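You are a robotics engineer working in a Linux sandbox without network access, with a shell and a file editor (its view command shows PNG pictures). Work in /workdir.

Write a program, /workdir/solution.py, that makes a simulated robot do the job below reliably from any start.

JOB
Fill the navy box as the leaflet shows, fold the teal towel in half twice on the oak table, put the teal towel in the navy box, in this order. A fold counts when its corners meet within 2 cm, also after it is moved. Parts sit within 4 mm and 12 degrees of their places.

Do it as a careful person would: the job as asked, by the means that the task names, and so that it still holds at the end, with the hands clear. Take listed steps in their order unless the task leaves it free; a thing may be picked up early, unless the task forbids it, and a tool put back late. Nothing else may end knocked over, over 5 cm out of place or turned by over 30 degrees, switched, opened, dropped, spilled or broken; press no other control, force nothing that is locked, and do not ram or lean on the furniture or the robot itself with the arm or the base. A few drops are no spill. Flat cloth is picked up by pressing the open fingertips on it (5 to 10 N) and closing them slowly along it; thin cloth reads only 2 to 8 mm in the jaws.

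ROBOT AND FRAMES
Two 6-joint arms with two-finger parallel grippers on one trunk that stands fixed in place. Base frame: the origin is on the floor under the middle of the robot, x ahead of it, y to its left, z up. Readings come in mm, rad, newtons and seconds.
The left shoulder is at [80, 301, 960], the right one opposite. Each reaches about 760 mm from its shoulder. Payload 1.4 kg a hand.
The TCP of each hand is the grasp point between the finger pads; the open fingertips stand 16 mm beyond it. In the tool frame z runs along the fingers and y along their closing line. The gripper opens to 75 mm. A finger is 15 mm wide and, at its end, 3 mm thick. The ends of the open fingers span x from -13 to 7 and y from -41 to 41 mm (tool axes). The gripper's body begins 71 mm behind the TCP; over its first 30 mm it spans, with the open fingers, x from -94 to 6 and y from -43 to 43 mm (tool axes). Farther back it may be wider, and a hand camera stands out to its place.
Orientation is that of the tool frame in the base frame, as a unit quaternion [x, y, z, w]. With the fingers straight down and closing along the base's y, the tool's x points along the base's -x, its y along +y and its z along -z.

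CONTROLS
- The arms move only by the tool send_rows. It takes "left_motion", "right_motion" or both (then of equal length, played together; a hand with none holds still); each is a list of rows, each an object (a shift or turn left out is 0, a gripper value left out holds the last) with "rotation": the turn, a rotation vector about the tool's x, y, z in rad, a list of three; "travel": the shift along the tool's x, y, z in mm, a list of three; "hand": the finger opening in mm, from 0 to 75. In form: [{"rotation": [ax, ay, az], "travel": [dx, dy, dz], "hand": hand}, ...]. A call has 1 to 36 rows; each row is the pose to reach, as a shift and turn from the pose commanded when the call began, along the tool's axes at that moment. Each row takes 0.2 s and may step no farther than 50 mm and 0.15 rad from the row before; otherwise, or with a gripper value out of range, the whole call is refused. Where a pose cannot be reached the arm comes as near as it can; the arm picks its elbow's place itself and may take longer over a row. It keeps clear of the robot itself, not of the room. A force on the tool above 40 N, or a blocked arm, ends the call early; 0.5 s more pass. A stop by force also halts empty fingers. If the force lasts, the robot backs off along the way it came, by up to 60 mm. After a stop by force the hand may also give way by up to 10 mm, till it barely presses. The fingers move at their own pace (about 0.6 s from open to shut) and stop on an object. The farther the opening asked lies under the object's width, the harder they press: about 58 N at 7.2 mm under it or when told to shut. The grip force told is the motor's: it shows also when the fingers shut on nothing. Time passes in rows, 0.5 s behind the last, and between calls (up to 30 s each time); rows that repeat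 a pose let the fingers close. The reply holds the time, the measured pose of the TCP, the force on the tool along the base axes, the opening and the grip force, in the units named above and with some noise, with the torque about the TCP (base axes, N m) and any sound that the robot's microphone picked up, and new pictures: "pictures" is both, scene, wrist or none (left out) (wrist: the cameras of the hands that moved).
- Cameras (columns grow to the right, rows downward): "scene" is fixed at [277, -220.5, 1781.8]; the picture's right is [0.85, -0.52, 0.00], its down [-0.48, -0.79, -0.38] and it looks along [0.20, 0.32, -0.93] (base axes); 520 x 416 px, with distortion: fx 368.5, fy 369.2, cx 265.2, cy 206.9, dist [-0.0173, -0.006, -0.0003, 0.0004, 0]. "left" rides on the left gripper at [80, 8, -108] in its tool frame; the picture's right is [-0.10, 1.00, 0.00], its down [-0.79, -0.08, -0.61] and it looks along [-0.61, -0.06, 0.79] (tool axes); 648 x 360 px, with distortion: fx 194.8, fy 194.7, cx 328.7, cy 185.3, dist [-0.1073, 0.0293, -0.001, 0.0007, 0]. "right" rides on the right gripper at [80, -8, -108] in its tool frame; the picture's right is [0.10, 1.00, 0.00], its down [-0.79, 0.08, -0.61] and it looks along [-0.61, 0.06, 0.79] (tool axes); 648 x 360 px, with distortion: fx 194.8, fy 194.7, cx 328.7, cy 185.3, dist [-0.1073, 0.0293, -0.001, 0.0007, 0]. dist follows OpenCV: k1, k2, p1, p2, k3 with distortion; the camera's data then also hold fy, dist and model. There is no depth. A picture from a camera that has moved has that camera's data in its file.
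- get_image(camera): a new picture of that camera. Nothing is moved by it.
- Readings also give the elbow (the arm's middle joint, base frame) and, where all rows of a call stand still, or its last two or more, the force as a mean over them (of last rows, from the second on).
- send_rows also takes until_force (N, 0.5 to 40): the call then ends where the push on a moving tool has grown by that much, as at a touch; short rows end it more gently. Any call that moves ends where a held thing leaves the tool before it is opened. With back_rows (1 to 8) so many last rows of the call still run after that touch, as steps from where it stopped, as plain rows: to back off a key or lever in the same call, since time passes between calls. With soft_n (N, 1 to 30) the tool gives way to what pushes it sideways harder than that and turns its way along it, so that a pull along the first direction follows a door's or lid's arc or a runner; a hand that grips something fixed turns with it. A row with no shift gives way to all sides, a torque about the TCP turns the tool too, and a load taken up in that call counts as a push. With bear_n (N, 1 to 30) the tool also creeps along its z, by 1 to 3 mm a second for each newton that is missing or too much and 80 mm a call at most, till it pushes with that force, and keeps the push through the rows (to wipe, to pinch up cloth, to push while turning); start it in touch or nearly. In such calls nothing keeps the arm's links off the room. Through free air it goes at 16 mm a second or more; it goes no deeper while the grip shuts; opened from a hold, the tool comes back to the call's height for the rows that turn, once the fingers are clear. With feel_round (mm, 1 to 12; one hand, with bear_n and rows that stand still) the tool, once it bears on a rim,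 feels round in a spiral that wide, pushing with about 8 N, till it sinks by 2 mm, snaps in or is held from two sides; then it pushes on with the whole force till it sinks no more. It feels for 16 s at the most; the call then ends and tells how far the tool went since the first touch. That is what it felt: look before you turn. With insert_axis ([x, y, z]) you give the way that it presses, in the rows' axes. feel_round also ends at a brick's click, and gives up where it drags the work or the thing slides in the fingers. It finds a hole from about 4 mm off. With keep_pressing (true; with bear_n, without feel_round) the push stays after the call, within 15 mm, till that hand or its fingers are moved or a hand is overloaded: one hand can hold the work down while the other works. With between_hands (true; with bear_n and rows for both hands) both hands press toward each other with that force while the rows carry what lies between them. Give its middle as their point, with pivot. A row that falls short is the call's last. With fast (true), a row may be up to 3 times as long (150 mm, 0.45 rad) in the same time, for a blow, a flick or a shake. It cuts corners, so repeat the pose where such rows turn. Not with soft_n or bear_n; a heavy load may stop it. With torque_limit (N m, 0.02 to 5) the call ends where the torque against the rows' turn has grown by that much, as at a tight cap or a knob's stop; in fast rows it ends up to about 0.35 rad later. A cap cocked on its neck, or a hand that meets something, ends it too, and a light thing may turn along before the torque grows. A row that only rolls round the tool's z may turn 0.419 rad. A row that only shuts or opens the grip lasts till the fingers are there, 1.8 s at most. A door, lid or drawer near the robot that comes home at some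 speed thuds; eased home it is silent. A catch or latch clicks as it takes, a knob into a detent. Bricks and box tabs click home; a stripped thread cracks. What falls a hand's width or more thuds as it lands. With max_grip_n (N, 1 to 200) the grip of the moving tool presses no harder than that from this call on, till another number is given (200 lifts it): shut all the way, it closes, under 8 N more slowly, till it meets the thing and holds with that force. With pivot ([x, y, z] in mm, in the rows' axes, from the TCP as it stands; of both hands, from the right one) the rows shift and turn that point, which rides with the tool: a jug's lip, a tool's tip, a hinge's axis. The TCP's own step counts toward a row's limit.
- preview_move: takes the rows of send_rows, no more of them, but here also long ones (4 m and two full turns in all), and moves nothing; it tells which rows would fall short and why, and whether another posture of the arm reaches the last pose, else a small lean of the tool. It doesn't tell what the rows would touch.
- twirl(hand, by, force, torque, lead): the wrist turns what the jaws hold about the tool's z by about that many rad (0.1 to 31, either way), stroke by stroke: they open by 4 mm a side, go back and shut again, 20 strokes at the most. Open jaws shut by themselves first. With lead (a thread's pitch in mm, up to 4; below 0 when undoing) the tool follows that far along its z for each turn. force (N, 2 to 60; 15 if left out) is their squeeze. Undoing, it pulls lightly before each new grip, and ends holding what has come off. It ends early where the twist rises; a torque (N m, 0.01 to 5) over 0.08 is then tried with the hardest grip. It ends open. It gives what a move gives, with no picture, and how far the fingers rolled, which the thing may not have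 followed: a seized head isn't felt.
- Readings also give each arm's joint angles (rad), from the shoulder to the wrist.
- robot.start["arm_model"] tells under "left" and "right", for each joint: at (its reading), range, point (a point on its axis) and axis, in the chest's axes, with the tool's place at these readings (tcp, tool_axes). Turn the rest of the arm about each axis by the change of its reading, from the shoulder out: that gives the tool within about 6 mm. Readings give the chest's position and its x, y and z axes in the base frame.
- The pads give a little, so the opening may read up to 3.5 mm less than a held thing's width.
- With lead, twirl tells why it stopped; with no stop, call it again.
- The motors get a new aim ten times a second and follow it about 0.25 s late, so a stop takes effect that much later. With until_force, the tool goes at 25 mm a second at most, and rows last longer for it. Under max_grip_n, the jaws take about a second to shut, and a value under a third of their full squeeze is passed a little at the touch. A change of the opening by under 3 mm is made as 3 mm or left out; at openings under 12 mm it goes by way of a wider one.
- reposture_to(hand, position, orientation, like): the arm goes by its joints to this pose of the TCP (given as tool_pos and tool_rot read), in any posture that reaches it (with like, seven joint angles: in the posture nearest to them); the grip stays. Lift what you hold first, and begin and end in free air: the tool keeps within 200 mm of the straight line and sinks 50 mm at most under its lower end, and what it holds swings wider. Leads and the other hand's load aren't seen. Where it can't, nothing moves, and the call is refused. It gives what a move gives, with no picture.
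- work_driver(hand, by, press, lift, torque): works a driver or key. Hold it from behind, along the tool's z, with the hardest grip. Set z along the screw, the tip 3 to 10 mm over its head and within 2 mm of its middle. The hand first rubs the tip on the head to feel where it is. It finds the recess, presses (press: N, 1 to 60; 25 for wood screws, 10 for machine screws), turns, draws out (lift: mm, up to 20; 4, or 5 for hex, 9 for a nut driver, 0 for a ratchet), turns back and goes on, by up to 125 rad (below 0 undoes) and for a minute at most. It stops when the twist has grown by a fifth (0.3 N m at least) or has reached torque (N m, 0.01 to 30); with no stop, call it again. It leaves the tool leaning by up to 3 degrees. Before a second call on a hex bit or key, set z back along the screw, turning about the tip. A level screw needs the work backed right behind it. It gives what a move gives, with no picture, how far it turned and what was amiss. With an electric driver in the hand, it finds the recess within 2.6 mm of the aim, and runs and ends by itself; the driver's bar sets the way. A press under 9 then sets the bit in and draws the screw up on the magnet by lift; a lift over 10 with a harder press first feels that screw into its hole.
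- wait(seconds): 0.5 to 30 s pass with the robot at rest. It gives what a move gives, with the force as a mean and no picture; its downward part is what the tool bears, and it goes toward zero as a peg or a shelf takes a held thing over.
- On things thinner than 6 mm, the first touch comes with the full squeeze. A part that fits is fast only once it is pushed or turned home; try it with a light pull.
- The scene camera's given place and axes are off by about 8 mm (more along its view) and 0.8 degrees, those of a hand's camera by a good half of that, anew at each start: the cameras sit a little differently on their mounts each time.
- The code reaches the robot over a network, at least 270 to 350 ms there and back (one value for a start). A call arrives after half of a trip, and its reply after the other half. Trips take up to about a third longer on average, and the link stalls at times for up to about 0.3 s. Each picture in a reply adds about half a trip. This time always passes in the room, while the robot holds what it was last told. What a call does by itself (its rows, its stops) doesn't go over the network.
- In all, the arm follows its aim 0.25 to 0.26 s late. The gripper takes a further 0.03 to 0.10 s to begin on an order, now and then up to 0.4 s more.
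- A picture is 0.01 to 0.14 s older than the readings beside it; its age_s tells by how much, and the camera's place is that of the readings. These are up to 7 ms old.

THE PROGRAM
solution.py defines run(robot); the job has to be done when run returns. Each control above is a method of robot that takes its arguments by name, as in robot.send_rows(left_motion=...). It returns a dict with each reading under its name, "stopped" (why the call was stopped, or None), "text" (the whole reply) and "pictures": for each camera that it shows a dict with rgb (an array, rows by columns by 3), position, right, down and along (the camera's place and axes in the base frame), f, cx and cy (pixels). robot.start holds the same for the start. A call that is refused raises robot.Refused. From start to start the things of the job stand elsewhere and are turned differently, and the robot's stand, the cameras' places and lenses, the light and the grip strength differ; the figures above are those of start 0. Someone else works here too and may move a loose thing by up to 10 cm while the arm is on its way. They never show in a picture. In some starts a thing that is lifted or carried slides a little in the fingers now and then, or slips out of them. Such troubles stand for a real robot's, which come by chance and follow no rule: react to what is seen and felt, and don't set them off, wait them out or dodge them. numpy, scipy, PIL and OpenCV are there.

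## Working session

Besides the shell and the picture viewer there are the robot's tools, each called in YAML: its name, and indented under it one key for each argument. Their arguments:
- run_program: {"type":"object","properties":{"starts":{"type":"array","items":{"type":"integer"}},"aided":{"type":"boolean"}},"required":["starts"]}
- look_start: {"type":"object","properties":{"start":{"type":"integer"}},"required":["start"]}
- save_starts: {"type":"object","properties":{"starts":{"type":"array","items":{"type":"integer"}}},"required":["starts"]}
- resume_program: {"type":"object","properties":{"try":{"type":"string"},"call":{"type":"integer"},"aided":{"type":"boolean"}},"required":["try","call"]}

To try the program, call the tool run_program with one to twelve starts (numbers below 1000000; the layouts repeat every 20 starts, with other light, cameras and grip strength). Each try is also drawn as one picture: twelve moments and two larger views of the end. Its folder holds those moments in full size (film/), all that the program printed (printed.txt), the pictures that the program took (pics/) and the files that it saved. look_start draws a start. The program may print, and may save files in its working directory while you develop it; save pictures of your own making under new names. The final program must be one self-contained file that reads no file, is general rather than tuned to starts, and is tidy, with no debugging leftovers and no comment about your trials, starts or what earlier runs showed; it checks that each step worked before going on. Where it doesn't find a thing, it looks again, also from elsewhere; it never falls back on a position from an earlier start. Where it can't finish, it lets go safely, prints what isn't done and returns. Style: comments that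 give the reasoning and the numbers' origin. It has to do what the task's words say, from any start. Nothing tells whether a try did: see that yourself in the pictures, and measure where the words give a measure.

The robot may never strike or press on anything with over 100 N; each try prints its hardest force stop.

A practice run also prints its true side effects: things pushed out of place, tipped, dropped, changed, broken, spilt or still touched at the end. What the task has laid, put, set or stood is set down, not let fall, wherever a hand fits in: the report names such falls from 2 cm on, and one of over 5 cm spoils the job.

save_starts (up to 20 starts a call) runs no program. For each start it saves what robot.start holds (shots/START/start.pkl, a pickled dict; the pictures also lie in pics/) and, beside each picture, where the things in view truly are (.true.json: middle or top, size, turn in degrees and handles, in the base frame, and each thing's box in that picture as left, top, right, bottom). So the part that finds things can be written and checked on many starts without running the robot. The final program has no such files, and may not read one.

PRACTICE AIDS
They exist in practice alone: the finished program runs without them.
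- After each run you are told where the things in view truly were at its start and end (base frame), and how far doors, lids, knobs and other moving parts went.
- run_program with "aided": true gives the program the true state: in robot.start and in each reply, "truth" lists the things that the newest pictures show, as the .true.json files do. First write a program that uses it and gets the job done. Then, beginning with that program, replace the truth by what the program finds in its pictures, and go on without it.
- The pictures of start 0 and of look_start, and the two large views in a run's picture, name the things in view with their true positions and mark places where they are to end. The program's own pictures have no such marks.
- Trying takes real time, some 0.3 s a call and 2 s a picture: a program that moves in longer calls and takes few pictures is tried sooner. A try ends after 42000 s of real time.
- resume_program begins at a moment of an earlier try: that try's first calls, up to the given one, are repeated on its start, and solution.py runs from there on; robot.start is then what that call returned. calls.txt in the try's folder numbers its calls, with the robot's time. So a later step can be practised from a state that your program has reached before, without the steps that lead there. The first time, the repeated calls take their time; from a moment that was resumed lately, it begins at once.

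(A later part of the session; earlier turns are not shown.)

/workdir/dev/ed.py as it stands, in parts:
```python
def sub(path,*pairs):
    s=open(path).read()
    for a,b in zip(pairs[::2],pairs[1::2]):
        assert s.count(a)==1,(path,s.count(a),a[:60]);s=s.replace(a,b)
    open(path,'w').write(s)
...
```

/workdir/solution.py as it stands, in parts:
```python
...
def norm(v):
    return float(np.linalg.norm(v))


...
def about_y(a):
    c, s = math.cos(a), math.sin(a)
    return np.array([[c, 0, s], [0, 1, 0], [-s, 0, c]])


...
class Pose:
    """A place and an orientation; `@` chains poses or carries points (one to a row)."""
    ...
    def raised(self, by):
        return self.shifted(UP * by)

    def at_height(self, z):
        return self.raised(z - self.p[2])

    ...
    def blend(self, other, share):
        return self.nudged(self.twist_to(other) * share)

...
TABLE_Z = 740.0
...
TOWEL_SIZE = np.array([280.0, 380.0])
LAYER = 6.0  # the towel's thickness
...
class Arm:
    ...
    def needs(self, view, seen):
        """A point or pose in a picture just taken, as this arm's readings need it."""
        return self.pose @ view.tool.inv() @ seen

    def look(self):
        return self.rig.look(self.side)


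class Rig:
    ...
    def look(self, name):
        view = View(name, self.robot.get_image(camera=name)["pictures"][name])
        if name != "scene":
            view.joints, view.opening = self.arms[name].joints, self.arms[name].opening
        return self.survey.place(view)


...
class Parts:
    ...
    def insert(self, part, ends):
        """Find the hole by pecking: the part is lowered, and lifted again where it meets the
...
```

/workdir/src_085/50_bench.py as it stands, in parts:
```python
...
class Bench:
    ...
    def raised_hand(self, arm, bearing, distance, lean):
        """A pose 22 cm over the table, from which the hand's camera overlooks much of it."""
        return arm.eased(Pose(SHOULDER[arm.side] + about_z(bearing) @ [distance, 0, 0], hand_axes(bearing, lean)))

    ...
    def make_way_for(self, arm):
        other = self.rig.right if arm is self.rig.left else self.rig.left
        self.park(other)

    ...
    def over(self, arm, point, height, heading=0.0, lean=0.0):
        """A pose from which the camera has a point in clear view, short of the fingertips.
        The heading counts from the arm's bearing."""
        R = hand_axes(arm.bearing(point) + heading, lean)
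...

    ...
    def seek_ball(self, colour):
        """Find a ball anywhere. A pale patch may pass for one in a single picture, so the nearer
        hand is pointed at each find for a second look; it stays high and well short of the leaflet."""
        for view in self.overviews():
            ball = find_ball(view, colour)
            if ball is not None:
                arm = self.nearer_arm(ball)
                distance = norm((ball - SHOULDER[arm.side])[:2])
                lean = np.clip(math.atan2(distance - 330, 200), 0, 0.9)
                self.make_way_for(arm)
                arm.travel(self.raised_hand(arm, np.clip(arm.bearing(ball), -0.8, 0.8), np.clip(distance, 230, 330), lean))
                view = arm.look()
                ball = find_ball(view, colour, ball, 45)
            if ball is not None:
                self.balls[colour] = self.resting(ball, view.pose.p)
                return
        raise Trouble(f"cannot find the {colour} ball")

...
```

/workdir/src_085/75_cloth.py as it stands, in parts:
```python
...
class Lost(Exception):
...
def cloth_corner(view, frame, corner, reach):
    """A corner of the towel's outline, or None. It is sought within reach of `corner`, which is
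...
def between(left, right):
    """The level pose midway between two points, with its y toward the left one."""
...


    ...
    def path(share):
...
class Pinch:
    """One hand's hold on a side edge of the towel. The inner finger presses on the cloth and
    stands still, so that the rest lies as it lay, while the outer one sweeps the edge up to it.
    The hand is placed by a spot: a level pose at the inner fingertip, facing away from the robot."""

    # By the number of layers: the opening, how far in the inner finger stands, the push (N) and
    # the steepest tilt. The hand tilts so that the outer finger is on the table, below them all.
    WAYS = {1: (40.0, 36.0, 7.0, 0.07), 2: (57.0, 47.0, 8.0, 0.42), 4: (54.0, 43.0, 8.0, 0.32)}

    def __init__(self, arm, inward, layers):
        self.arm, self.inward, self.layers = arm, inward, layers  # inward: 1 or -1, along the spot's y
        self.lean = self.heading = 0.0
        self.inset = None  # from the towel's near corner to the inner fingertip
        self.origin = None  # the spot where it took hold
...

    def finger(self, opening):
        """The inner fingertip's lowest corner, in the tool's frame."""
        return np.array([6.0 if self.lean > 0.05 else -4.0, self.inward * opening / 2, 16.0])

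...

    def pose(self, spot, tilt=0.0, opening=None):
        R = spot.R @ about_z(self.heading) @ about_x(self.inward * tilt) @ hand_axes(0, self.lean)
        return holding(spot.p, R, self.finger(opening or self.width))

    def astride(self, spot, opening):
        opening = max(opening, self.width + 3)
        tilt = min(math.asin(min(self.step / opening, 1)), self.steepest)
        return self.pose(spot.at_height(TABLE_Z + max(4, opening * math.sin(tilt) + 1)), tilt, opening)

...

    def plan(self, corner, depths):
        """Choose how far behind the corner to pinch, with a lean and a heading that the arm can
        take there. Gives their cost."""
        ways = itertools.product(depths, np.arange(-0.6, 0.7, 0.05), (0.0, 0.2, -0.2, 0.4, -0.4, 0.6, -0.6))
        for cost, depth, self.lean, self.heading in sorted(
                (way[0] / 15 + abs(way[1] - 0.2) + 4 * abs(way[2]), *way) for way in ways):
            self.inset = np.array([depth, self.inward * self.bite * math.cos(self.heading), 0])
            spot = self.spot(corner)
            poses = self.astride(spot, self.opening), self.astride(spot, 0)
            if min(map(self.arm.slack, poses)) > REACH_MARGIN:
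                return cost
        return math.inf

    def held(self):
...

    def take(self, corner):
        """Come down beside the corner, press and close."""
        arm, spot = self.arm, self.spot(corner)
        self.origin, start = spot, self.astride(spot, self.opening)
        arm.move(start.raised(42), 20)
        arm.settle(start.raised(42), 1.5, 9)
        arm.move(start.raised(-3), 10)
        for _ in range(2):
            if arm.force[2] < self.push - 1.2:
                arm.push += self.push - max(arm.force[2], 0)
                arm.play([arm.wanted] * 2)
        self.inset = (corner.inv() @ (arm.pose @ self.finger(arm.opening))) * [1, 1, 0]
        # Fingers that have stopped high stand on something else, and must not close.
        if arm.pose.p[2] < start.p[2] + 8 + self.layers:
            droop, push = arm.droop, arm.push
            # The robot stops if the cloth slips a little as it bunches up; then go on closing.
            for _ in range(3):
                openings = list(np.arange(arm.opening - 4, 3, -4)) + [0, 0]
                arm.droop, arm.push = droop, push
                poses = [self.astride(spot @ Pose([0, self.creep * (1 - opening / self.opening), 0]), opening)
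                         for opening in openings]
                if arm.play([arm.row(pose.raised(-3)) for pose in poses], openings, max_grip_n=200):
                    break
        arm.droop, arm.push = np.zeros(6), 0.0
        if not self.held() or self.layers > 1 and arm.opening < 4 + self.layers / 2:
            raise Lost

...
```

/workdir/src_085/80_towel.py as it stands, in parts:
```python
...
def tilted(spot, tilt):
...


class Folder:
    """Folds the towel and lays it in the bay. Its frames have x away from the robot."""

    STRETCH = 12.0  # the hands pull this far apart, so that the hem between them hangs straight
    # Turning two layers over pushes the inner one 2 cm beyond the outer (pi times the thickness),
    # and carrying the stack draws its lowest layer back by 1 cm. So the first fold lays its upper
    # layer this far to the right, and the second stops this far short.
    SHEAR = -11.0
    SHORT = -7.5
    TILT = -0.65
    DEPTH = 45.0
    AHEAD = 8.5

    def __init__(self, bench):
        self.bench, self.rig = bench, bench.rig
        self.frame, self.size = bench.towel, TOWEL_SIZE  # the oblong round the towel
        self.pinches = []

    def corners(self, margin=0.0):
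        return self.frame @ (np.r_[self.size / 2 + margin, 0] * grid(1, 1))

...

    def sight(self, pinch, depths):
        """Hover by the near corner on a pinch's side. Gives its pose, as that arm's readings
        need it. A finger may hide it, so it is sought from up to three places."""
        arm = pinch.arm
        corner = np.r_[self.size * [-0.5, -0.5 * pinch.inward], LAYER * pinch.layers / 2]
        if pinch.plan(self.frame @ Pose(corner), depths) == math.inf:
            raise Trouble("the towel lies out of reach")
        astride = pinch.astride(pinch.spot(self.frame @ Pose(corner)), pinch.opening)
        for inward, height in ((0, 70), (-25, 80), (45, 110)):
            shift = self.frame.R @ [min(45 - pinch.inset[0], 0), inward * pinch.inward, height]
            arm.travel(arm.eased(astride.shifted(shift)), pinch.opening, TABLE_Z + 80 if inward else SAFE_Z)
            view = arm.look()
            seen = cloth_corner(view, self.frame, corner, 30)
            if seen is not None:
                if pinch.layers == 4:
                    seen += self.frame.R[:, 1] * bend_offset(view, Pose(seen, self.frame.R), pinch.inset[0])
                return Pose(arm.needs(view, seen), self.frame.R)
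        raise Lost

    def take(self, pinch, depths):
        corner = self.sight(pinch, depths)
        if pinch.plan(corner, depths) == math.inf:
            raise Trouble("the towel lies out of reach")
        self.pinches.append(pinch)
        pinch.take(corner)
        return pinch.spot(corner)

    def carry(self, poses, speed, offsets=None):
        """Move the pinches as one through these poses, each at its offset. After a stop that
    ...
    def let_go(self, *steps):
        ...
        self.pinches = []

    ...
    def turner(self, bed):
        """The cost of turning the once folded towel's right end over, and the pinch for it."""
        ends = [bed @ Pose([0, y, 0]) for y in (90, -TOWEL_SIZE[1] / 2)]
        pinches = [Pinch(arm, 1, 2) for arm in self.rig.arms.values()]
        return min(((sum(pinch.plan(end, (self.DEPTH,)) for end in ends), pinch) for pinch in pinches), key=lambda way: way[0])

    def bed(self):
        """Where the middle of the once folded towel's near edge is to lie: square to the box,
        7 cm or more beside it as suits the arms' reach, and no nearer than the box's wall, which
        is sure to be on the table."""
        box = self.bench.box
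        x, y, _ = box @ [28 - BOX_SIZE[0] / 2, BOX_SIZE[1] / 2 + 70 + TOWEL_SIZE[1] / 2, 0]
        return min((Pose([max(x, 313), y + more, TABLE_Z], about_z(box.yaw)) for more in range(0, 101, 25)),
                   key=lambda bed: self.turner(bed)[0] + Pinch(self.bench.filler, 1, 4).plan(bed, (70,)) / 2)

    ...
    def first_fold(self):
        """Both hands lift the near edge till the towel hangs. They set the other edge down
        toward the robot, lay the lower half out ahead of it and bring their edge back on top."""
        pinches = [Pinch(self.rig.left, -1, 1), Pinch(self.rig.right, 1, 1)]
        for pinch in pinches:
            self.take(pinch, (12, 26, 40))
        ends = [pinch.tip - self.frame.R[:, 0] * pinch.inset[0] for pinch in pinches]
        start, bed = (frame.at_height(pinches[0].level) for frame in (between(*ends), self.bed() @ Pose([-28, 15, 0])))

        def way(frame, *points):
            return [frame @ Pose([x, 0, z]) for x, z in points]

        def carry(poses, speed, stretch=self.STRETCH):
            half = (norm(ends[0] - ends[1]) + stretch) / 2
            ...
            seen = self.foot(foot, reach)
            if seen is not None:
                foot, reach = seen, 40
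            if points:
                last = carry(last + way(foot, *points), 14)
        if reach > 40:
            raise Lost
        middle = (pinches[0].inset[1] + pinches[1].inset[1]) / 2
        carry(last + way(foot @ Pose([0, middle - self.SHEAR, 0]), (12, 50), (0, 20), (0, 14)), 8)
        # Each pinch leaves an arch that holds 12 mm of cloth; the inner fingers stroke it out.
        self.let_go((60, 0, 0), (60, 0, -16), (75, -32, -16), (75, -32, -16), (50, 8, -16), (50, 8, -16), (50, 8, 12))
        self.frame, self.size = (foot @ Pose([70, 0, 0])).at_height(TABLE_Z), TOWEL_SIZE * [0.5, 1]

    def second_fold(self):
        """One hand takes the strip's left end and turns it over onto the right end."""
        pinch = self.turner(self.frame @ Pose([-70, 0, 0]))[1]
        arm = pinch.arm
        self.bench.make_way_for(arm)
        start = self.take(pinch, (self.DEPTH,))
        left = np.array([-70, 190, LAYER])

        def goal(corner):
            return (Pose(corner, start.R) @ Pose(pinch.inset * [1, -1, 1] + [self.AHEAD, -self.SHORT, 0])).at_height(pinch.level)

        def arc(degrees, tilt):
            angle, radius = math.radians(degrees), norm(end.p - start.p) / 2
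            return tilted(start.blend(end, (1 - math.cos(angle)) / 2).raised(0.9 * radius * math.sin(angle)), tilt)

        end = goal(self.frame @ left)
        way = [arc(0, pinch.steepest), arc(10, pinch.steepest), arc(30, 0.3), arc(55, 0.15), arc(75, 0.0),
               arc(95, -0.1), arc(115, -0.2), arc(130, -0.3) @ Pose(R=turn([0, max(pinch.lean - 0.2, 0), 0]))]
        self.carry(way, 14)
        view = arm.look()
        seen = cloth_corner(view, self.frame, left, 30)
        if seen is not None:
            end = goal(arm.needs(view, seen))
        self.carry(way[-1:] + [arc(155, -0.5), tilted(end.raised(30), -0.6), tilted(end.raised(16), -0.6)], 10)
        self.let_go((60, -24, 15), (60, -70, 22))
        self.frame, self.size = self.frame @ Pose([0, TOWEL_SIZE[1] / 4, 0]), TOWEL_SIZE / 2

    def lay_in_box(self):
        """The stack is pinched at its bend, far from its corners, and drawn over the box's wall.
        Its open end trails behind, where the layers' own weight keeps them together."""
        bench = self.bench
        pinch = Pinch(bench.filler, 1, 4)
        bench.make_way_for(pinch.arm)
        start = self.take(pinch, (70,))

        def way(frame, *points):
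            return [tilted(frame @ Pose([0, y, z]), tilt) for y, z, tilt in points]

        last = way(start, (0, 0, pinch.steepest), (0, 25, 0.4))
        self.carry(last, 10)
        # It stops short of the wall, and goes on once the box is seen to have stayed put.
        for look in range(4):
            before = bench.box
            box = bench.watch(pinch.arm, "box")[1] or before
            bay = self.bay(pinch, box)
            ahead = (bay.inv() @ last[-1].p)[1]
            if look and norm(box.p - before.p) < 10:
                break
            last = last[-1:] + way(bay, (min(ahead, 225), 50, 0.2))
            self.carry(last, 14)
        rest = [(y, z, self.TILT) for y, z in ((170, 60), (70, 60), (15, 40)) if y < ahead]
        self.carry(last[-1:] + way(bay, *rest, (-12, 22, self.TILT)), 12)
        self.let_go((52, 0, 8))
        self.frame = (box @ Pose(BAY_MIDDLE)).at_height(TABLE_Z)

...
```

```bash
cd /workdir && cat src/60_balls.py src/65_parts.py; awk 'length>120{print FILENAME":"FNR": "length}' src/*.py
```

```text
# ---------------------------------------------------------------- the balls

# A ball is held near the fingertips, which then stay 3 mm over the rim of a cup.
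BALL_IN_HAND = np.array([-1.0, 0.0, 8.5])
BALL_OPENING = 64.0
BALL_GRIP = 40.0  # N


def ball_axes(arm, middle, room=lambda pose: 20.0):
    """The tool axes that take a ball most nearly from above and with most room, and their
    cost; None if it is out of reach."""
    best = (math.inf, None)
    for lean in np.radians(sorted(range(-32, 58, 4), key=abs)):
        for heading in np.radians([0, 15, -15, 30, -30, 50, -50, 70, -70, 90, -90]):
            cost = abs(lean) + 0.1 * abs(heading)
            R = hand_axes(arm.bearing(middle) + heading, lean)
            pose = holding(middle, R, BALL_IN_HAND)
            if cost < best[0] and min(arm.slack(pose), arm.slack(pose.raised(45))) > REACH_MARGIN:
                cost += max(0, 8 - room(pose)) * 0.08
                if cost < best[0]:
                    best = (cost, R)
    return best


class Balls:
    """Brings the balls to their cups. What the filling arm cannot reach, the other arm hands
    over by way of a cup of the block."""

    def __init__(self, bench):
        self.bench = bench

    def axes(self, arm, colour, middle):
        return ball_axes(arm, middle, partial(self.bench.room, opening=BALL_OPENING, but=colour))

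    def lies_in(self, colour, cup):
        return norm((self.bench.balls[colour] - cup)[:2]) < 16

    def free_block_cups(self):
        return [cup for cup in BLOCK_CUPS
                if not any(self.lies_in(colour, self.bench.block @ cup) for colour in self.bench.balls)]

    def look_again(self, arm, colour):
        """Update a ball's place: from the hand if it is still about, else from the overviews.
        Gives the place as this arm's readings need it, if the hand saw it."""
        bench, ball = self.bench, self.bench.balls[colour]
        in_block = any(self.lies_in(colour, bench.block @ cup) for cup in BLOCK_CUPS)
        view, block = bench.watch(arm, "block") if in_block else (arm.look(), None)
        found = find_ball(view, colour, ball, 45)
        if found is None:
            found = find_ball(view, colour, np.r_[ball[:2], TABLE_Z + BALL_R], 150)
        if found is None:
            bench.seek_ball(colour)
            return None
        bench.balls[colour] = bench.resting(found, view.pose.p)
        # Without a landmark, the arm's own height is less sure than the ball's distance.
        return arm.needs(view, found if block is None else bench.balls[colour])

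    def held(self, arm):
        return 36 < arm.opening < 47

    def pick(self, arm, colour):
        bench = self.bench
        bench.make_way_for(arm)
        middle = bench.balls[colour]
        R = self.axes(arm, colour, middle)[1]
        if R is None:
            raise Trouble(f"the {colour} ball lies out of reach")
        arm.travel(holding(middle, R, BALL_IN_HAND).raised(48), BALL_OPENING)
        found = self.look_again(arm, colour)
        if found is None or norm(found - middle) > 18:
            return False
        grasp = holding(found, R, BALL_IN_HAND)
        arm.move(grasp.raised(32), 12)
        found = self.look_again(arm, colour)
        if found is None or norm(found - middle) > 22:
            return False
        # A leaning finger reaches lower with its front corner, so it stays that much higher.
        grasp = holding(found, R, BALL_IN_HAND).raised(5 * norm(R[:2, 2]))
        if arm.approach(arm.eased(grasp, BALL_IN_HAND, 0.0), 8, 3.0):
            arm.grip(0, max_grip_n=BALL_GRIP)
            if self.held(arm) and arm.move(grasp.raised(30), 12) and self.held(arm):
                return True
        arm.move(grasp.raised(45), 15, BALL_OPENING)
        return False

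    def put(self, arm, colour, name, cup):
        """Set the held ball into a cup of the box or the block."""
        bench = self.bench
        seat = cup + UP * BALL_SEATED

        def pose_for(thing):
            R = self.axes(arm, colour, thing @ seat)[1]
            if R is None:
                raise Trouble(f"the {name} stands out of reach")
            return holding(thing @ seat, R, BALL_IN_HAND)

        view, here, _ = bench.visit(arm, name, lambda thing: pose_for(thing).raised(55), 0, SAFE_Z + 10)
        if here is not None and self.held(arm):
            # The ball may have slid in the fingers; the picture tells where it is now.
            seen = find_ball(view, colour, view.tool @ BALL_IN_HAND, 12)
            slid = np.zeros(3) if seen is None else seen - view.tool @ BALL_IN_HAND
            rest = holding(here @ seat - slid, arm.pose.R, BALL_IN_HAND)
            rest = arm.eased(rest, BALL_IN_HAND)
            arm.play(arm.line(arm.wanted, arm.row(rest.raised(10)), 14)
                     + arm.line(arm.row(rest.raised(10)), arm.row(rest.raised(1)), 4))
            arm.grip(58)
            arm.move(rest.raised(55), 18, 58)
        elif self.held(arm):
            return self.put(arm, colour, name, cup)
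        else:
            arm.grip(BALL_OPENING)
        bench.balls[colour] = bench.marks[name].pose @ seat
        self.look_again(arm, colour)

    def stow(self, colour):
        """One go at setting a ball in an outer cup of the block, where it is out of the way."""
        cups = [cup for cup in self.free_block_cups() if norm(cup - BLOCK_CUPS[1]) > 1]
        if cups and self.pick(self.bench.fetcher, colour):
            self.put(self.bench.fetcher, colour, "block", cups[0])

    def box(self, colour):
        bench, cup = self.bench, BALL_CUPS[colour]
        for _ in range(12):
            if self.lies_in(colour, bench.box @ cup):
                return
            own, other = (self.axes(arm, colour, bench.balls[colour])[0] for arm in (bench.filler, bench.fetcher))
            relayed = any(self.lies_in(colour, bench.block @ seat) for seat in BLOCK_CUPS)
            if own < math.inf and (relayed or own < max(other, 0.7)):
                if self.pick(bench.filler, colour):
                    self.put(bench.filler, colour, "box", cup)
            else:
                relay = min(self.free_block_cups(), key=lambda seat: sum(
                    ball_axes(arm, bench.block @ seat)[0] for arm in (bench.filler, bench.fetcher)))
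                if self.pick(bench.fetcher, colour):
                    self.put(bench.fetcher, colour, "block", relay)
        raise Trouble(f"the {colour} ball is not in its cup")


# ---------------------------------------------------------------- tees, repairer and marker

FLOOR = 6.0  # the height of the holes' floors, alike in the block and in the insert
PART_OPENING = 26.0
TEE_LENGTH = 70.0


class Part:
    """A part with its hole in the block and in the box. A flat one is held by its faces.
    Its key point is its top; that of the marker, a disc, is its middle."""

    def __init__(self, name, stock, slot, length, flat, disc=False):
        self.name, self.stock, self.slot, self.length, self.flat, self.disc = name, stock, slot, length, flat, disc
        self.width = 4.0 if flat else 12.0
        # The pads take the upper 17 mm of a part; that leaves them 5 mm over the insert.
        self.in_hand = np.array([-1.5, 0.0, 21.0 if disc else -1.0])

    def key(self, hole):
        return np.array([hole[0], hole[1], FLOOR + (self.length / 2 if self.disc else self.length)])

    def shows(self, view, box):
        """Whether a picture shows the part's top where it is when the part stands in the box."""
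        top = np.r_[self.slot[:2], FLOOR + self.length]
        if not self.flat:
            return tee_head(view, box @ top, 8) is not None
        # The repairer's faces mirror the insert. Its top edge, like the marker's, is a line that
        # is less green than what lies 7 mm to either side; the part may lean by 6 mm.
        lines = redness(view.colours(view.project(box @ (top + grid(13, 1.0) * [1, 0.5, 0])))).reshape(27, 27)
        ridge = np.median(lines[7:-7] - np.maximum(lines[:-14], lines[14:]), 1)
        return ridge.max() > 0.15

    def ways(self, arm, thing, hole):
        """The headings (in the thing's frame) and leans at which an arm can hold it in a hole."""
        point = thing @ self.key(hole)
        ahead = 0.0 if self.flat else arm.bearing(point) - thing.yaw
        for lean in np.radians([0, -6, 6, -12, 12, -18, 18, 24, 30, 36]):
            for heading in ahead + np.radians([90, -90] if self.flat else [0, 30, -30]):
                pose = holding(point, thing.R @ hand_axes(heading, lean), self.in_hand)
                if min(arm.slack(pose), arm.slack(pose.raised(35))) > REACH_MARGIN:
                    yield heading, lean

    def plan(self, arm, block, box, taken=None):
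        """The cost, the way to take it (unless that is given) and the way to place it; None if
        there are none. To stay upright, all but the disc need one and the same lean for both."""
        takes = [taken] if taken else self.ways(arm, block, self.stock)
        # A flat part turned about is as good, but left as it stood if that costs little.
        options = [((abs(take[1]) + abs(place[1])) / 2 + 0.2 * (self.flat and take[0] != place[0]), take, place)
                   for take, place in itertools.product(takes, self.ways(arm, box, self.slot))
                   if self.disc or take[1] == place[1]]
        return min(options, key=lambda option: option[0], default=(math.inf, None, None))


# The farthest tee goes first: the fingers' slanting backs would meet one that stood beyond.
PARTS = [Part(f"tee {k + 1}", stock, hole, TEE_LENGTH, False)
         for k, (stock, hole) in enumerate(zip(STOCK_TEES[::-1], TEE_HOLES))]
PARTS += [Part("pitch repairer", STOCK_REPAIRER, REPAIRER_SLOT, 72.0, True),
          Part("ball marker", STOCK_MARKER, MARKER_SLOT, 40.0, True, disc=True)]


def tee_head(view, near, reach):
    """The middle of a tee's top face, within reach of a point at its height, or None. Seen from
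    above, the head is a disc 12 mm wide that is much redder than what lies round it."""
    spots = near - UP * 2 + grid(reach, 0.5)
    disc, ring = np.vstack([circle(2, 5), circle(4.5, 12)]), circle(8, 16)
    inner, outer = (redness(view.colours(view.project(spots[:, None] + offsets @ facing(view, near))))
                    for offsets in (disc, ring))
    score = np.minimum(inner, 0.8).mean(1) - np.clip(outer, 0.25, 0.8).mean(1)
    best = (score > score.max() - 0.015) & (np.linalg.norm(spots - spots[score.argmax()], axis=1) < 5)
    return spots[best].mean(0) + UP * 2 if score.max() > 0.18 else None


def tee_tip(view, top, tip):
    """Follow a held tee's shaft over the insert to its end. Gives that pixel, or None."""
    start, end = view.project([top, tip])
    along = unit(end - start) * view.scale(tip)
    side = np.array([-along[1], along[0]])
    # A strip of the picture round the supposed tip, in steps of 0.2 mm, with the shaft lengthwise.
    ahead, aside = np.arange(-26, 32, 0.2), np.arange(-14, 14.1, 0.2)
    strip = view.colours(end + ahead[:, None, None] * along + aside[:, None] * side)
    ground = is_green(strip)
    if ground.mean() < 0.3:
        return None
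    red, green, _ = channels(strip)
    # The first measure is zero on the insert, lit or shaded, and in a hole; the second is zero
    # on the tee (its green is 0.6 of its red), so that a lit side does not shift the outline.
    orange = red - np.median(red[ground] / green[ground]) * green
    cover = 1 - (green - 0.6 * red) / np.median((green - 0.6 * red)[ground])
    # The end has 10 mm of shaft behind it and none ahead of it or beside it.
    behind, front = (ndimage.uniform_filter(orange, (size, 20), origin=(origin, 0), mode="nearest")
                     for size, origin in ((51, 25), (21, -10)))
    beside = np.maximum(np.roll(behind, 28, 1), np.roll(behind, -28, 1))
    score = (behind - front - beside)[60:-25, 28:-28]
    row, column = np.add(np.unravel_index(score.argmax(), score.shape), (60, 28))
    profile = orange[row - 30:row + 20, column - 5:column + 6].mean(1)
    if score.max() < 12 or profile[-1] > profile[:12].mean() / 2:
        return None
    across = np.median(cover[row - 50:row - 10, column - 28:column + 29], 0)
    middle = aside[column - 28:column + 29][across > across.max() / 2].mean()
    last = row - 30 + np.flatnonzero(profile > profile[:12].mean() / 2)[-1]
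    return end + ahead[last] * along + middle * side


def tip_in_hand(view, top, tip):
    """A tee swivels on its head between the pads. Gives its tip anew, in the tool's frame."""
    pixel = tee_tip(view, *(view.tool @ [top, tip]))
    if pixel is None:
        return tip
    ray, head = view.rays(pixel), view.tool @ top - view.pose.p
    beyond = math.sqrt(max(norm(tip - top) ** 2 - norm(np.cross(ray, head)) ** 2, 0))
    return view.tool.inv() @ (view.pose.p + ray * (ray @ head + beyond))


class Parts:
    """Moves the small parts from the block to their holes in the insert."""

    # Where a flat part is tried if it does not go in: across its slot, then also along it.
    NUDGES = [(0, 0), (0, 0), (0.9, 0), (-0.9, 0), (0, 1.5), (0, -1.5), (1.8, 0), (-1.8, 0),
              (0.9, 2), (-0.9, -2), (0.9, -2), (-0.9, 2), (0, 3.5), (0, -3.5), (2.7, 0), (-2.7, 0)]

    def __init__(self, bench):
        self.bench = bench
        self.arm = bench.filler
        self.taken = None  # the way in which the part was taken

    def held(self, part):
        return max(part.width - 4, 1.0) < self.arm.opening < part.width + 2

    def take(self, part):
        """Draw a part from the block. Gives its two ends in the tool's frame, or None."""
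        bench, arm = self.bench, self.arm

        def above(block):
            self.taken = part.plan(arm, block, bench.box)[1]
            if self.taken is None:
                raise Trouble(f"the {part.name} stands out of reach")
            return block @ holding(part.key(part.stock), hand_axes(*self.taken), part.in_hand).raised(32)

        view, here, hover = bench.visit(arm, "block", above, PART_OPENING, SAFE_Z + 10)
        if here is None:
            return None
        R, key = hover.R, part.key(part.stock)
        # A tee leans in its hole, so that its head may be 5 mm off, or far more after a slip.
        # It is sighted until it shows midway between the fingers, which then hide none of it.
        for _ in range(0 if part.flat else 3):
            head = tee_head(view, bench.block @ key, 8)
            head = tee_head(view, bench.block @ key, 22) if head is None else head
            if head is None:
                return None
            key = bench.block.inv() @ head
            if abs((view.tool.inv() @ head)[1]) < 4:
                break
            arm.move(holding(here @ key, R, part.in_hand).raised(32), 8)
            view, seen = bench.watch(arm, "block")
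            here = seen or here
        grasp = holding(here @ key, R, part.in_hand)
        if arm.approach(grasp, 8):
            # A leaning tee jams if it is pushed farther over, so it is righted as it is drawn.
            righting = here.R @ (part.key(part.stock) - key) * 0.7
            ends = arm.pose.inv() @ np.array([here @ key, here @ [*part.stock[:2], FLOOR] - righting])
            ends[:, 1] = 0  # the pads bring it into their middle plane
            arm.grip(0, max_grip_n=200)
            if self.held(part) and self.draw_out(grasp.shifted(righting)) and self.held(part):
                return ends
            if self.held(part):
                arm.move(grasp, 3)
        arm.grip(PART_OPENING)
        arm.move(grasp.raised(35), 12)
        return None

    def draw_out(self, grasp):
        """Tells whether the part came free. If it jams, the arm sags under the block's 5 N."""
        arm = self.arm
        for height, speed in ((2, 4), (18, 5), (35, 10)):
            pose = grasp.raised(height)
            if not arm.move(pose, speed) or arm.force[2] < -2.2 and arm.pose.p[2] < pose.p[2] - 6:
                return False
        return True

    def insert(self, part, ends):
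        """Find the hole by pecking: the part is lowered, and lifted again where it meets the
        insert, so that it is never dragged. Tells whether it went home."""
        bench, arm = self.bench, self.arm
        top, tip = ends

        def above(box):
            way = part.plan(arm, bench.block, box, self.taken)[2]
            if way is None:
                raise Trouble("the box stands out of reach")
            R = hand_axes(*way)
            return holding(box @ part.slot, box.R @ R, lowest(R)).raised(16)

        def lowest(R):
            return top - R.T @ UP * part.length / 2 if part.disc else tip

        view, here, hover = bench.visit(arm, "box", above, 0, TABLE_Z + 100 + part.length)
        if here is None:
            return False
        R = hover.R
        tip = lowest(R) if part.flat else tip_in_hand(view, top, tip)
        length = norm(tip - top)
        offset = np.zeros(3)  # where the hand lands, less where it is sent
        for across, along in self.NUDGES:
            if not self.held(part):
                return False
            askew = np.cross(R @ unit(tip - top), -UP)
            if not part.flat and norm(askew) > 0.025:
                R = arm.eased(holding(bench.box @ part.slot, turn(askew) @ R, tip), tip).R
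            nudge = np.array([across, along, 0]) * (1 if part.flat else 0.6)
            entry = holding(bench.box @ (part.slot + nudge) - offset, R, tip)
            if self.peck(entry, tip):
                return True
            view, here = bench.watch(arm, "box")
            if here is None:
                return False
            end = view.tool @ tip
            if end[2] < TABLE_Z + INSERT_TOP - 6:
                end = bench.box @ part.slot  # it has found the hole, but binds in it
            else:
                # It stands on the insert, so the picture tells exactly where a tee's end is.
                landed = (end - entry @ tip) * [1, 1, 0]
                offset = landed if norm(landed - offset) < 5 else offset
                pixel = None if part.flat else tee_tip(view, *(view.tool @ [top, tip]))
                end = end if pixel is None else view.on_level(pixel, TABLE_Z + INSERT_TOP)
            shown = view.tool.inv() @ np.r_[end[:2], TABLE_Z + INSERT_TOP] - top
            tip = top + unit(shown) * max(norm(shown), length - 2)
        return False

    def peck(self, entry, tip):
        """Lower a part's tip through the entry, as long as it goes freely. Tells whether it is home.

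        Friction and play leave the hand a millimetre or two off, according to the way each joint
        last moved. So every joint backs off first, and comes in the way that it will go down:
        then each peck lands off by the same amount, which can be allowed for."""
        arm = self.arm
        high, low, deep = (arm.row(entry.raised(height)) for height in (14, 4, -5))
        back = low - np.where(deep >= high, 1, -1) * np.maximum(np.abs(low - high), 0.014)
        lift = arm.row(arm.pose.raised(max(0, (entry.raised(10) @ tip - arm.pose @ tip)[2])))
        rows = arm.line(arm.wanted, lift, 8) + [back, back] + arm.line(back, low, 6) + [low]
        arm.play(rows + arm.line(low, deep, 3))
        # It goes on in stages, as the wrist would buckle under a part that stands on the rim.
        for depth, force, further in ((5, 4.5, 11), (11, 6.5, INSERT_TOP - FLOOR)):
            if (entry @ tip - arm.pose @ tip)[2] < depth - 2.5 or arm.force[2] > force:
                return False
            arm.move(entry.raised(-further), 4)
        return (entry @ tip - arm.pose @ tip)[2] > 14

    def in_place(self, part):
        """Whether the part is seen to stand in its hole, from either of two sides."""
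        bench, arm = self.bench, self.arm
        for heading in (0.25, -0.25):
            def above(box):
                point = box @ part.slot
                return bench.over(arm, point, 100, box.yaw + heading - arm.bearing(point))

            view, here, _ = bench.visit(arm, "box", above, WIDE_OPEN)
            if here is not None and part.shows(view, bench.box):
                return True
        return False

    def box(self, part):
        arm, ends = self.arm, None
        for _ in range(6):
            if not self.held(part):
                ends = self.take(part)
            if ends is not None and (self.insert(part, ends) or not self.held(part)):
                arm.grip(PART_OPENING)
                arm.move(arm.pose.raised(35), 14)
                if self.in_place(part):
                    return
        raise Trouble(f"the {part.name} is not in its place")
src/50_bench.py:118: 123
src/80_towel.py:108: 127
src/80_towel.py:179: 129
```

```bash
cd /workdir && cat > /tmp/e.py <<'E'
import sys;sys.path.insert(0,'dev')
from ed import *
sub('src/50_bench.py','''                lean = np.clip(math.atan2(distance - 330, 200), 0, 0.9)
''','''                lean = np.clip(math.atan2(distance - 330, 200), 0, 0.9)
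                bearing = np.clip(arm.bearing(ball), -0.8, 0.8)
''','self.raised_hand(arm, np.clip(arm.bearing(ball), -0.8, 0.8), np.clip','self.raised_hand(arm, bearing, np.clip')
between('src/75_cloth.py','    # By the number of layers:','    def finger(self','''    # By the number of layers: the opening; the bite, from the edge to the inner finger; the step
    # from that finger down to the outer one, which must be below all layers; and the steepest
    # tilt (much beyond it, the closing fingers would wedge on the table).
    # Of two layers, the upper one has to stand up between the pads: with under 30 mm of it in
    # the bite it slips out, and with over 40 mm it doubles over. A finger presses two layers down
    # to 5 mm, but the stack's springy bend only to 19 mm.
    WAYS = {1: (40.0, 36.0, 1.0, 0.07), 2: (57.0, 47.0, 5.5, 0.42), 4: (54.0, 43.0, 19.2, 0.32)}

    def __init__(self, arm, inward, layers):
        self.arm, self.inward, self.layers = arm, inward, layers  # inward: 1 or -1, along the spot's y
        self.lean = self.heading = 0.0
        self.inset = None   # from the towel's near corner to the inner fingertip
        self.origin = None  # the spot where it took hold
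        self.opening, self.bite, self.step, self.steepest = self.WAYS[layers]
        self.push = 7.0 if layers == 1 else 8.0   # N; cloth is picked up with 5 to 10
        self.width = 4.0 if layers == 1 else 8.0  # the opening that is left once it holds
        # At the bend the inner finger gives way as it closes, or it would draw the top layer along.
        self.creep = 6.0 if layers == 4 else 0.0
        self.level = TABLE_Z + max(4.0, layers * LAYER / 2 + 1)

''')
sub('src/75_cloth.py','''    def pose(self, spot, tilt=0.0, opening=None):
''','''    def pose(self, spot, tilt=0.0, opening=None):
        """The tool's pose for a spot; a tilt lowers the outer finger."""
''','''    def astride(self, spot, opening):
''','''    def astride(self, spot, opening):
        """The tool's pose with the inner finger on the cloth and the outer one on the table."""
''','''        if not self.held() or self.layers > 1''','''        # One layer, doubled over, reads 4 mm; so little means that the others were missed.
        if not self.held() or self.layers > 1''')
between('src/80_towel.py','    STRETCH = 12.0','    def __init__','''    STRETCH = 12.0  # the hands pull this far apart, so that the hem between them hangs straight
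    # Turning two layers over pushes the inner one 19 mm beyond the outer (pi times the thickness).
    # The first fold takes half of that on itself, by laying its upper layer this far to the left.
    SHEAR = 11.0
    # Where the second fold aims, from the corner that shows: the pinch has used up 7 mm of the
    # flap, and lifting the stack into the box will shift the flap 8 mm toward the robot.
    FLAP_LEAD = np.array([8.5, 7.5, 0.0])
    TRAILING = -0.65  # fingers tilted along the cloth that they draw do not bend and shear it

''')
sub('src/80_towel.py','''        return min(((sum(pinch.plan(end, (self.DEPTH,)) for end in ends), pinch) for pinch in pinches), key=lambda way: way[0])
''','''        options = [(sum(pinch.plan(end) for end in ends), pinch) for pinch in pinches]
        return min(options, key=lambda option: option[0])
''','.plan(bed, (70,)) / 2','.plan(bed) / 2','middle - self.SHEAR','middle + self.SHEAR','self.TILT) for y','self.TRAILING) for y','22, self.TILT','22, self.TRAILING',
'def sight(self, pinch, depths)','def sight(self, pinch)','Pose(corner), depths)','Pose(corner))','''    def take(self, pinch, depths):
        corner = self.sight(pinch, depths)
        if pinch.plan(corner, depths) ==''','''    def take(self, pinch):
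        """Sight the corner and pinch the edge behind it. Gives the spot where that was."""
        corner = self.sight(pinch)
        if pinch.plan(corner) ==''','self.take(pinch, (12, 26, 40))','self.take(pinch)','self.take(pinch, (70,))','self.take(pinch)')
between('src/80_towel.py','    def second_fold(self)','    def lay_in_box','''    def second_fold(self):
        """One hand takes the strip's right end and turns it over onto the left end. Its arc is
        a tenth flatter than a circle, so that it never pulls on the half that stays."""
        pinch = self.turner(self.frame @ Pose([-70, 0, 0]))[1]
        arm = pinch.arm
        self.bench.make_way_for(arm)
        start = self.take(pinch)
        left = np.r_[TOWEL_SIZE * [-0.25, 0.5], LAYER]

        def goal(corner):
            return (Pose(corner, start.R) @ Pose(pinch.inset * [1, -1, 1] + self.FLAP_LEAD)).at_height(pinch.level)

        def arc(degrees, tilt):
            angle, radius = math.radians(degrees), norm(end.p - start.p) / 2
            return tilted(start.blend(end, (1 - math.cos(angle)) / 2).raised(0.9 * radius * math.sin(angle)), tilt)

        # It halts past the top, with the hand nearly upright, to sight the corner that it is to meet.
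        end, upright = goal(self.frame @ left), Pose(R=about_y(max(pinch.lean - 0.2, 0)))
        way = [arc(0, pinch.steepest), arc(10, pinch.steepest), arc(30, 0.3), arc(55, 0.15), arc(75, 0.0),
               arc(95, -0.1), arc(115, -0.2), arc(130, -0.3) @ upright]
        self.carry(way, 14)
        view = arm.look()
        seen = cloth_corner(view, self.frame, left, 30)
        if seen is not None:
            end = goal(arm.needs(view, seen))
        self.carry(way[-1:] + [arc(155, -0.5), tilted(end.raised(30), -0.6), tilted(end.raised(16), -0.6)], 10)
        # The inner finger now lies under the flap's edge, and is drawn out from there sideways.
        self.let_go((60, -24, 15), (60, -70, 22))
        self.frame, self.size = self.frame @ Pose([0, TOWEL_SIZE[1] / 4, 0]), TOWEL_SIZE / 2

''')
sub('src/75_cloth.py','def plan(self, corner, depths):','def plan(self, corner):','''        ways = itertools.product(depths, np.arange(-0.6, 0.7, 0.05), (0.0, 0.2, -0.2, 0.4, -0.4, 0.6, -0.6))
''','''        headings = 0.0, 0.2, -0.2, 0.4, -0.4, 0.6, -0.6
        ways = itertools.product(self.DEPTHS[self.layers], np.arange(-0.6, 0.7, 0.05), headings)
''','''19.2, 0.32)}
''','''19.2, 0.32)}
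    # How far behind the near corner: the open towel is held by its corners, the stack by its
    # middle, and the strip a third of the way in, so that neither of its corners turns under.
    DEPTHS = {1: (12.0, 26.0, 40.0), 2: (45.0,), 4: (70.0,)}
''')
E
python3 /tmp/e.py && awk 'length>120{print FILENAME":"FNR": "length}' src/*.py; python3 dev/build.py final; python3 -m pyflakes solution.py 2>&1 | head; grep -n "DEPTH\b\|TILT\|SHORT\|AHEAD\|depths" solution.py; cat dev/wrap.py; sed -n 1,30p dev/t_dry.py
```

```text
2420 lines
python3.13: No module named pyflakes


# ================================================================ DEV WRAPPER (not in the final program)
import pickle as _pickle, sys as _sys, types as _types, traceback as _tb, os as _os, time as _time, builtins as _bi, io as _io
np.set_printoptions(precision=2, suppress=True, linewidth=200)
_out = None
def say(*a):
    global _out
    if _out is None: _out = open('out.txt', 'a')
    _bi.print(f'[{_REC.n} {_REC.clock:.0f}]', *a, file=_out); _out.flush()
class _P(_pickle.Pickler):
    def persistent_id(self, o):
        if isinstance(o, Rec): return 'robot'
        if isinstance(o, np.ndarray) and o.dtype == np.float32 and o.size > 500000: return 'none'
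        if isinstance(o, (type, _types.FunctionType)) and globals().get(getattr(o, '__name__', '')) is o and getattr(o, '__module__', None) == __name__: return 'g:' + o.__name__
class _U(_pickle.Unpickler):
    def persistent_load(self, k): return _REC if k == 'robot' else None if k == 'none' else globals()[k[2:]]
def checkpoint(tag, state):
    _P(open(f'ck_{tag}.pkl', 'wb')).dump((_REC.n, state)); say('checkpoint', tag)
def restore(path):
    n, state = _U(open(path, 'rb')).load(); _REC.n = n
    return state
class Rec:
    def __init__(s, robot):
        s.r = robot; s.n = 0; s.start = robot.start; s.Refused = robot.Refused; s.clock = 0; s.truth = {}
        s.f = open('log.pkl', 'wb'); s.note('start', {}, robot.start)
    def note(s, name, kw, r):
        s.clock = r.get('clock', s.clock)
        if r.get('pictures'):
            seen = {}
            for t in r.get('truth', []) or []:
                if 'top' in t: continue
                seen.setdefault(t['name'], []).append(t)
            s.truth.update(seen); s.seen = seen
        q = dict(r); q['pictures'] = {k: {**v, 'rgb': cv2.imencode('.png', v['rgb'])[1]} for k, v in (r.get('pictures') or {}).items()}
        _pickle.dump((s.n, name, kw, q), s.f); s.f.flush()
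    def __getattr__(s, name):
        f = getattr(s.r, name)
        def g(**kw):
            r = f(**kw)
            if name != 'preview_move' or True: s.n += 1
            s.note(name, kw, r)
            if name == 'send_rows' and (r['stopped'] or 'out of reach' in r['text']):
                say('  !', r['stopped'], [l for l in r['text'].split('\n') if 'out of reach' in l])
            return r
        return g
_real_run = run
def run(robot):
    global _REC
    _REC = Rec(robot); t0 = _time.time()
    try: _real_run(_REC)
    except Exception: say(_tb.format_exc()); _bi.print(_tb.format_exc()[-400:])
    say('real', round(_time.time() - t0))
"""kinematic dry run of the towel steps: least slack / room per stage"""
from ideal import *
import lib
G=lib.__dict__
for s in [int(a) for a in sys.argv[1:]] or range(20):
  o=[]
  for d in (0,95):
    B,C=ideal(s);rig=B.rig;rig.reply=dict(rig.reply);W=[9,999,0]
    def play(tracks,**kw):
        for arm,(rows,op) in tracks.items():
            for q in rows:
                W[0]=min(W[0],joint_slack(q));W[1]=min(W[1],stand_gap(arm.side,q))
            for a,b in zip([arm.wanted]+list(rows),rows): W[2]=max(W[2],np.abs(a-b).max())
            arm.wanted=rows[-1]
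            if op is not None: rig.reply[arm.side+'_gripper_width']=max(3,np.ravel(op)[-1])
        return True
    rig.play=play;Arm.joints=property(lambda a:a.__dict__.get('wanted') if 'wanted' in a.__dict__ else joints_of(a.side,a._reading('joint angles')))
    Arm.look=lambda a:None;Arm.needs=lambda a,v,x:x;rig.robot.wait=lambda **k:0
    G['cloth_corner']=lambda v,fr,c,r:fr@c
    f=Folder(B);foot=f.bed()@Pose([d,-10,0]);f.foot=lambda g,r:foot.at_height(g.p[2])
    for k,(step,fr,size) in enumerate(((f.first_fold,Pose([*C.mean(0)[:2],740],B.towel.R),TOWEL_SIZE),(f.second_fold,foot@Pose([70,0,0]),TOWEL_SIZE*[.5,1]),(f.lay_in_box,foot@Pose([70,-95,0]),TOWEL_SIZE/2))):
        B.park();W[:]=9,999,0;f.frame,f.size=fr,size
        try: step();o.append(f'{W[0]:5.2f},{W[1]:3.0f},{W[2]:.2f}')
        except Trouble as e: o.append(str(e));f.pinches=[]
  print(s,*o,sep=' | ')
```

```bash
cd /workdir && ls runs/085_start40 runs/085_start40/film runs/023*; cat dev/rep.py
```

```text
runs/023_start3:
calls.txt
film.png
lag.pkl
log.pkl
out.txt
printed.txt
solution.py

runs/023_start8:
calls.txt
film.png
lag.pkl
log.pkl
out.txt
printed.txt
solution.py

runs/085_start40:
calls.txt
ck_f1.pkl
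ck_f2.pkl
ck_f3.pkl
ck_look.pkl
film
film.png
log.pkl
out.txt
pics
printed.txt
solution.py

runs/085_start40/film:
00_0s.png
01_20s.png
02_50s.png
03_66s.png
04_73s.png
05_86s.png
06_110s.png
07_132s.png
08_167s.png
09_200s.png
10_261s.png
11_308s.png
"""python3 dev/rep.py run: brief report per start"""
import sys,glob,re
for d in sorted(glob.glob(f'/workdir/runs/{sys.argv[1]}*')):
    T=open(d+'/out.txt').read().split('\n');o=[]
    for l in T:
        n=l[1:].split(' ')[0]
        if 'sight_fingers' in l: o.append('f'+l.split('-> ')[1].strip().replace(' ',''))
        elif 'lastmiss' in l: o.append('+' if 'True' in l else '-')
        elif '  ! ' in l: o.append(f'\n   {l[:110]}')
        elif 'approach' in l and 'False' in l: o.append(f'\n   {l[:130]}')
        elif ('Balls.pick' in l or 'Parts.' in l) and ('False' in l or '> None' in l): o.append(f'\n   {l[:90]}')
        elif 'Carrier.carry' in l: o.append('carry')
        elif ' take [' in l or ' take l' in l or ' take r' in l: o.append(re.sub(r'[ .]+(?=[] -])','',l.split(' take ')[1]) if ' 1 inset' not in l else 'op'+l.split(' op ')[1].split()[0])
        elif 'Balls.put' in l: o.append('b')
        elif 'Bench.search' in l: o.append('S'+n)
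        elif 'Trouble' in l and 'raise' not in l or 'Error' in l or l.startswith('NOTE') or '] NOTE' in l: o.append('\n   '+l[:160])
        elif 'checkpoint' in l: o.append(l.split()[-1]+'@'+n)
    print(d.split('/')[-1],' '.join(o))
```

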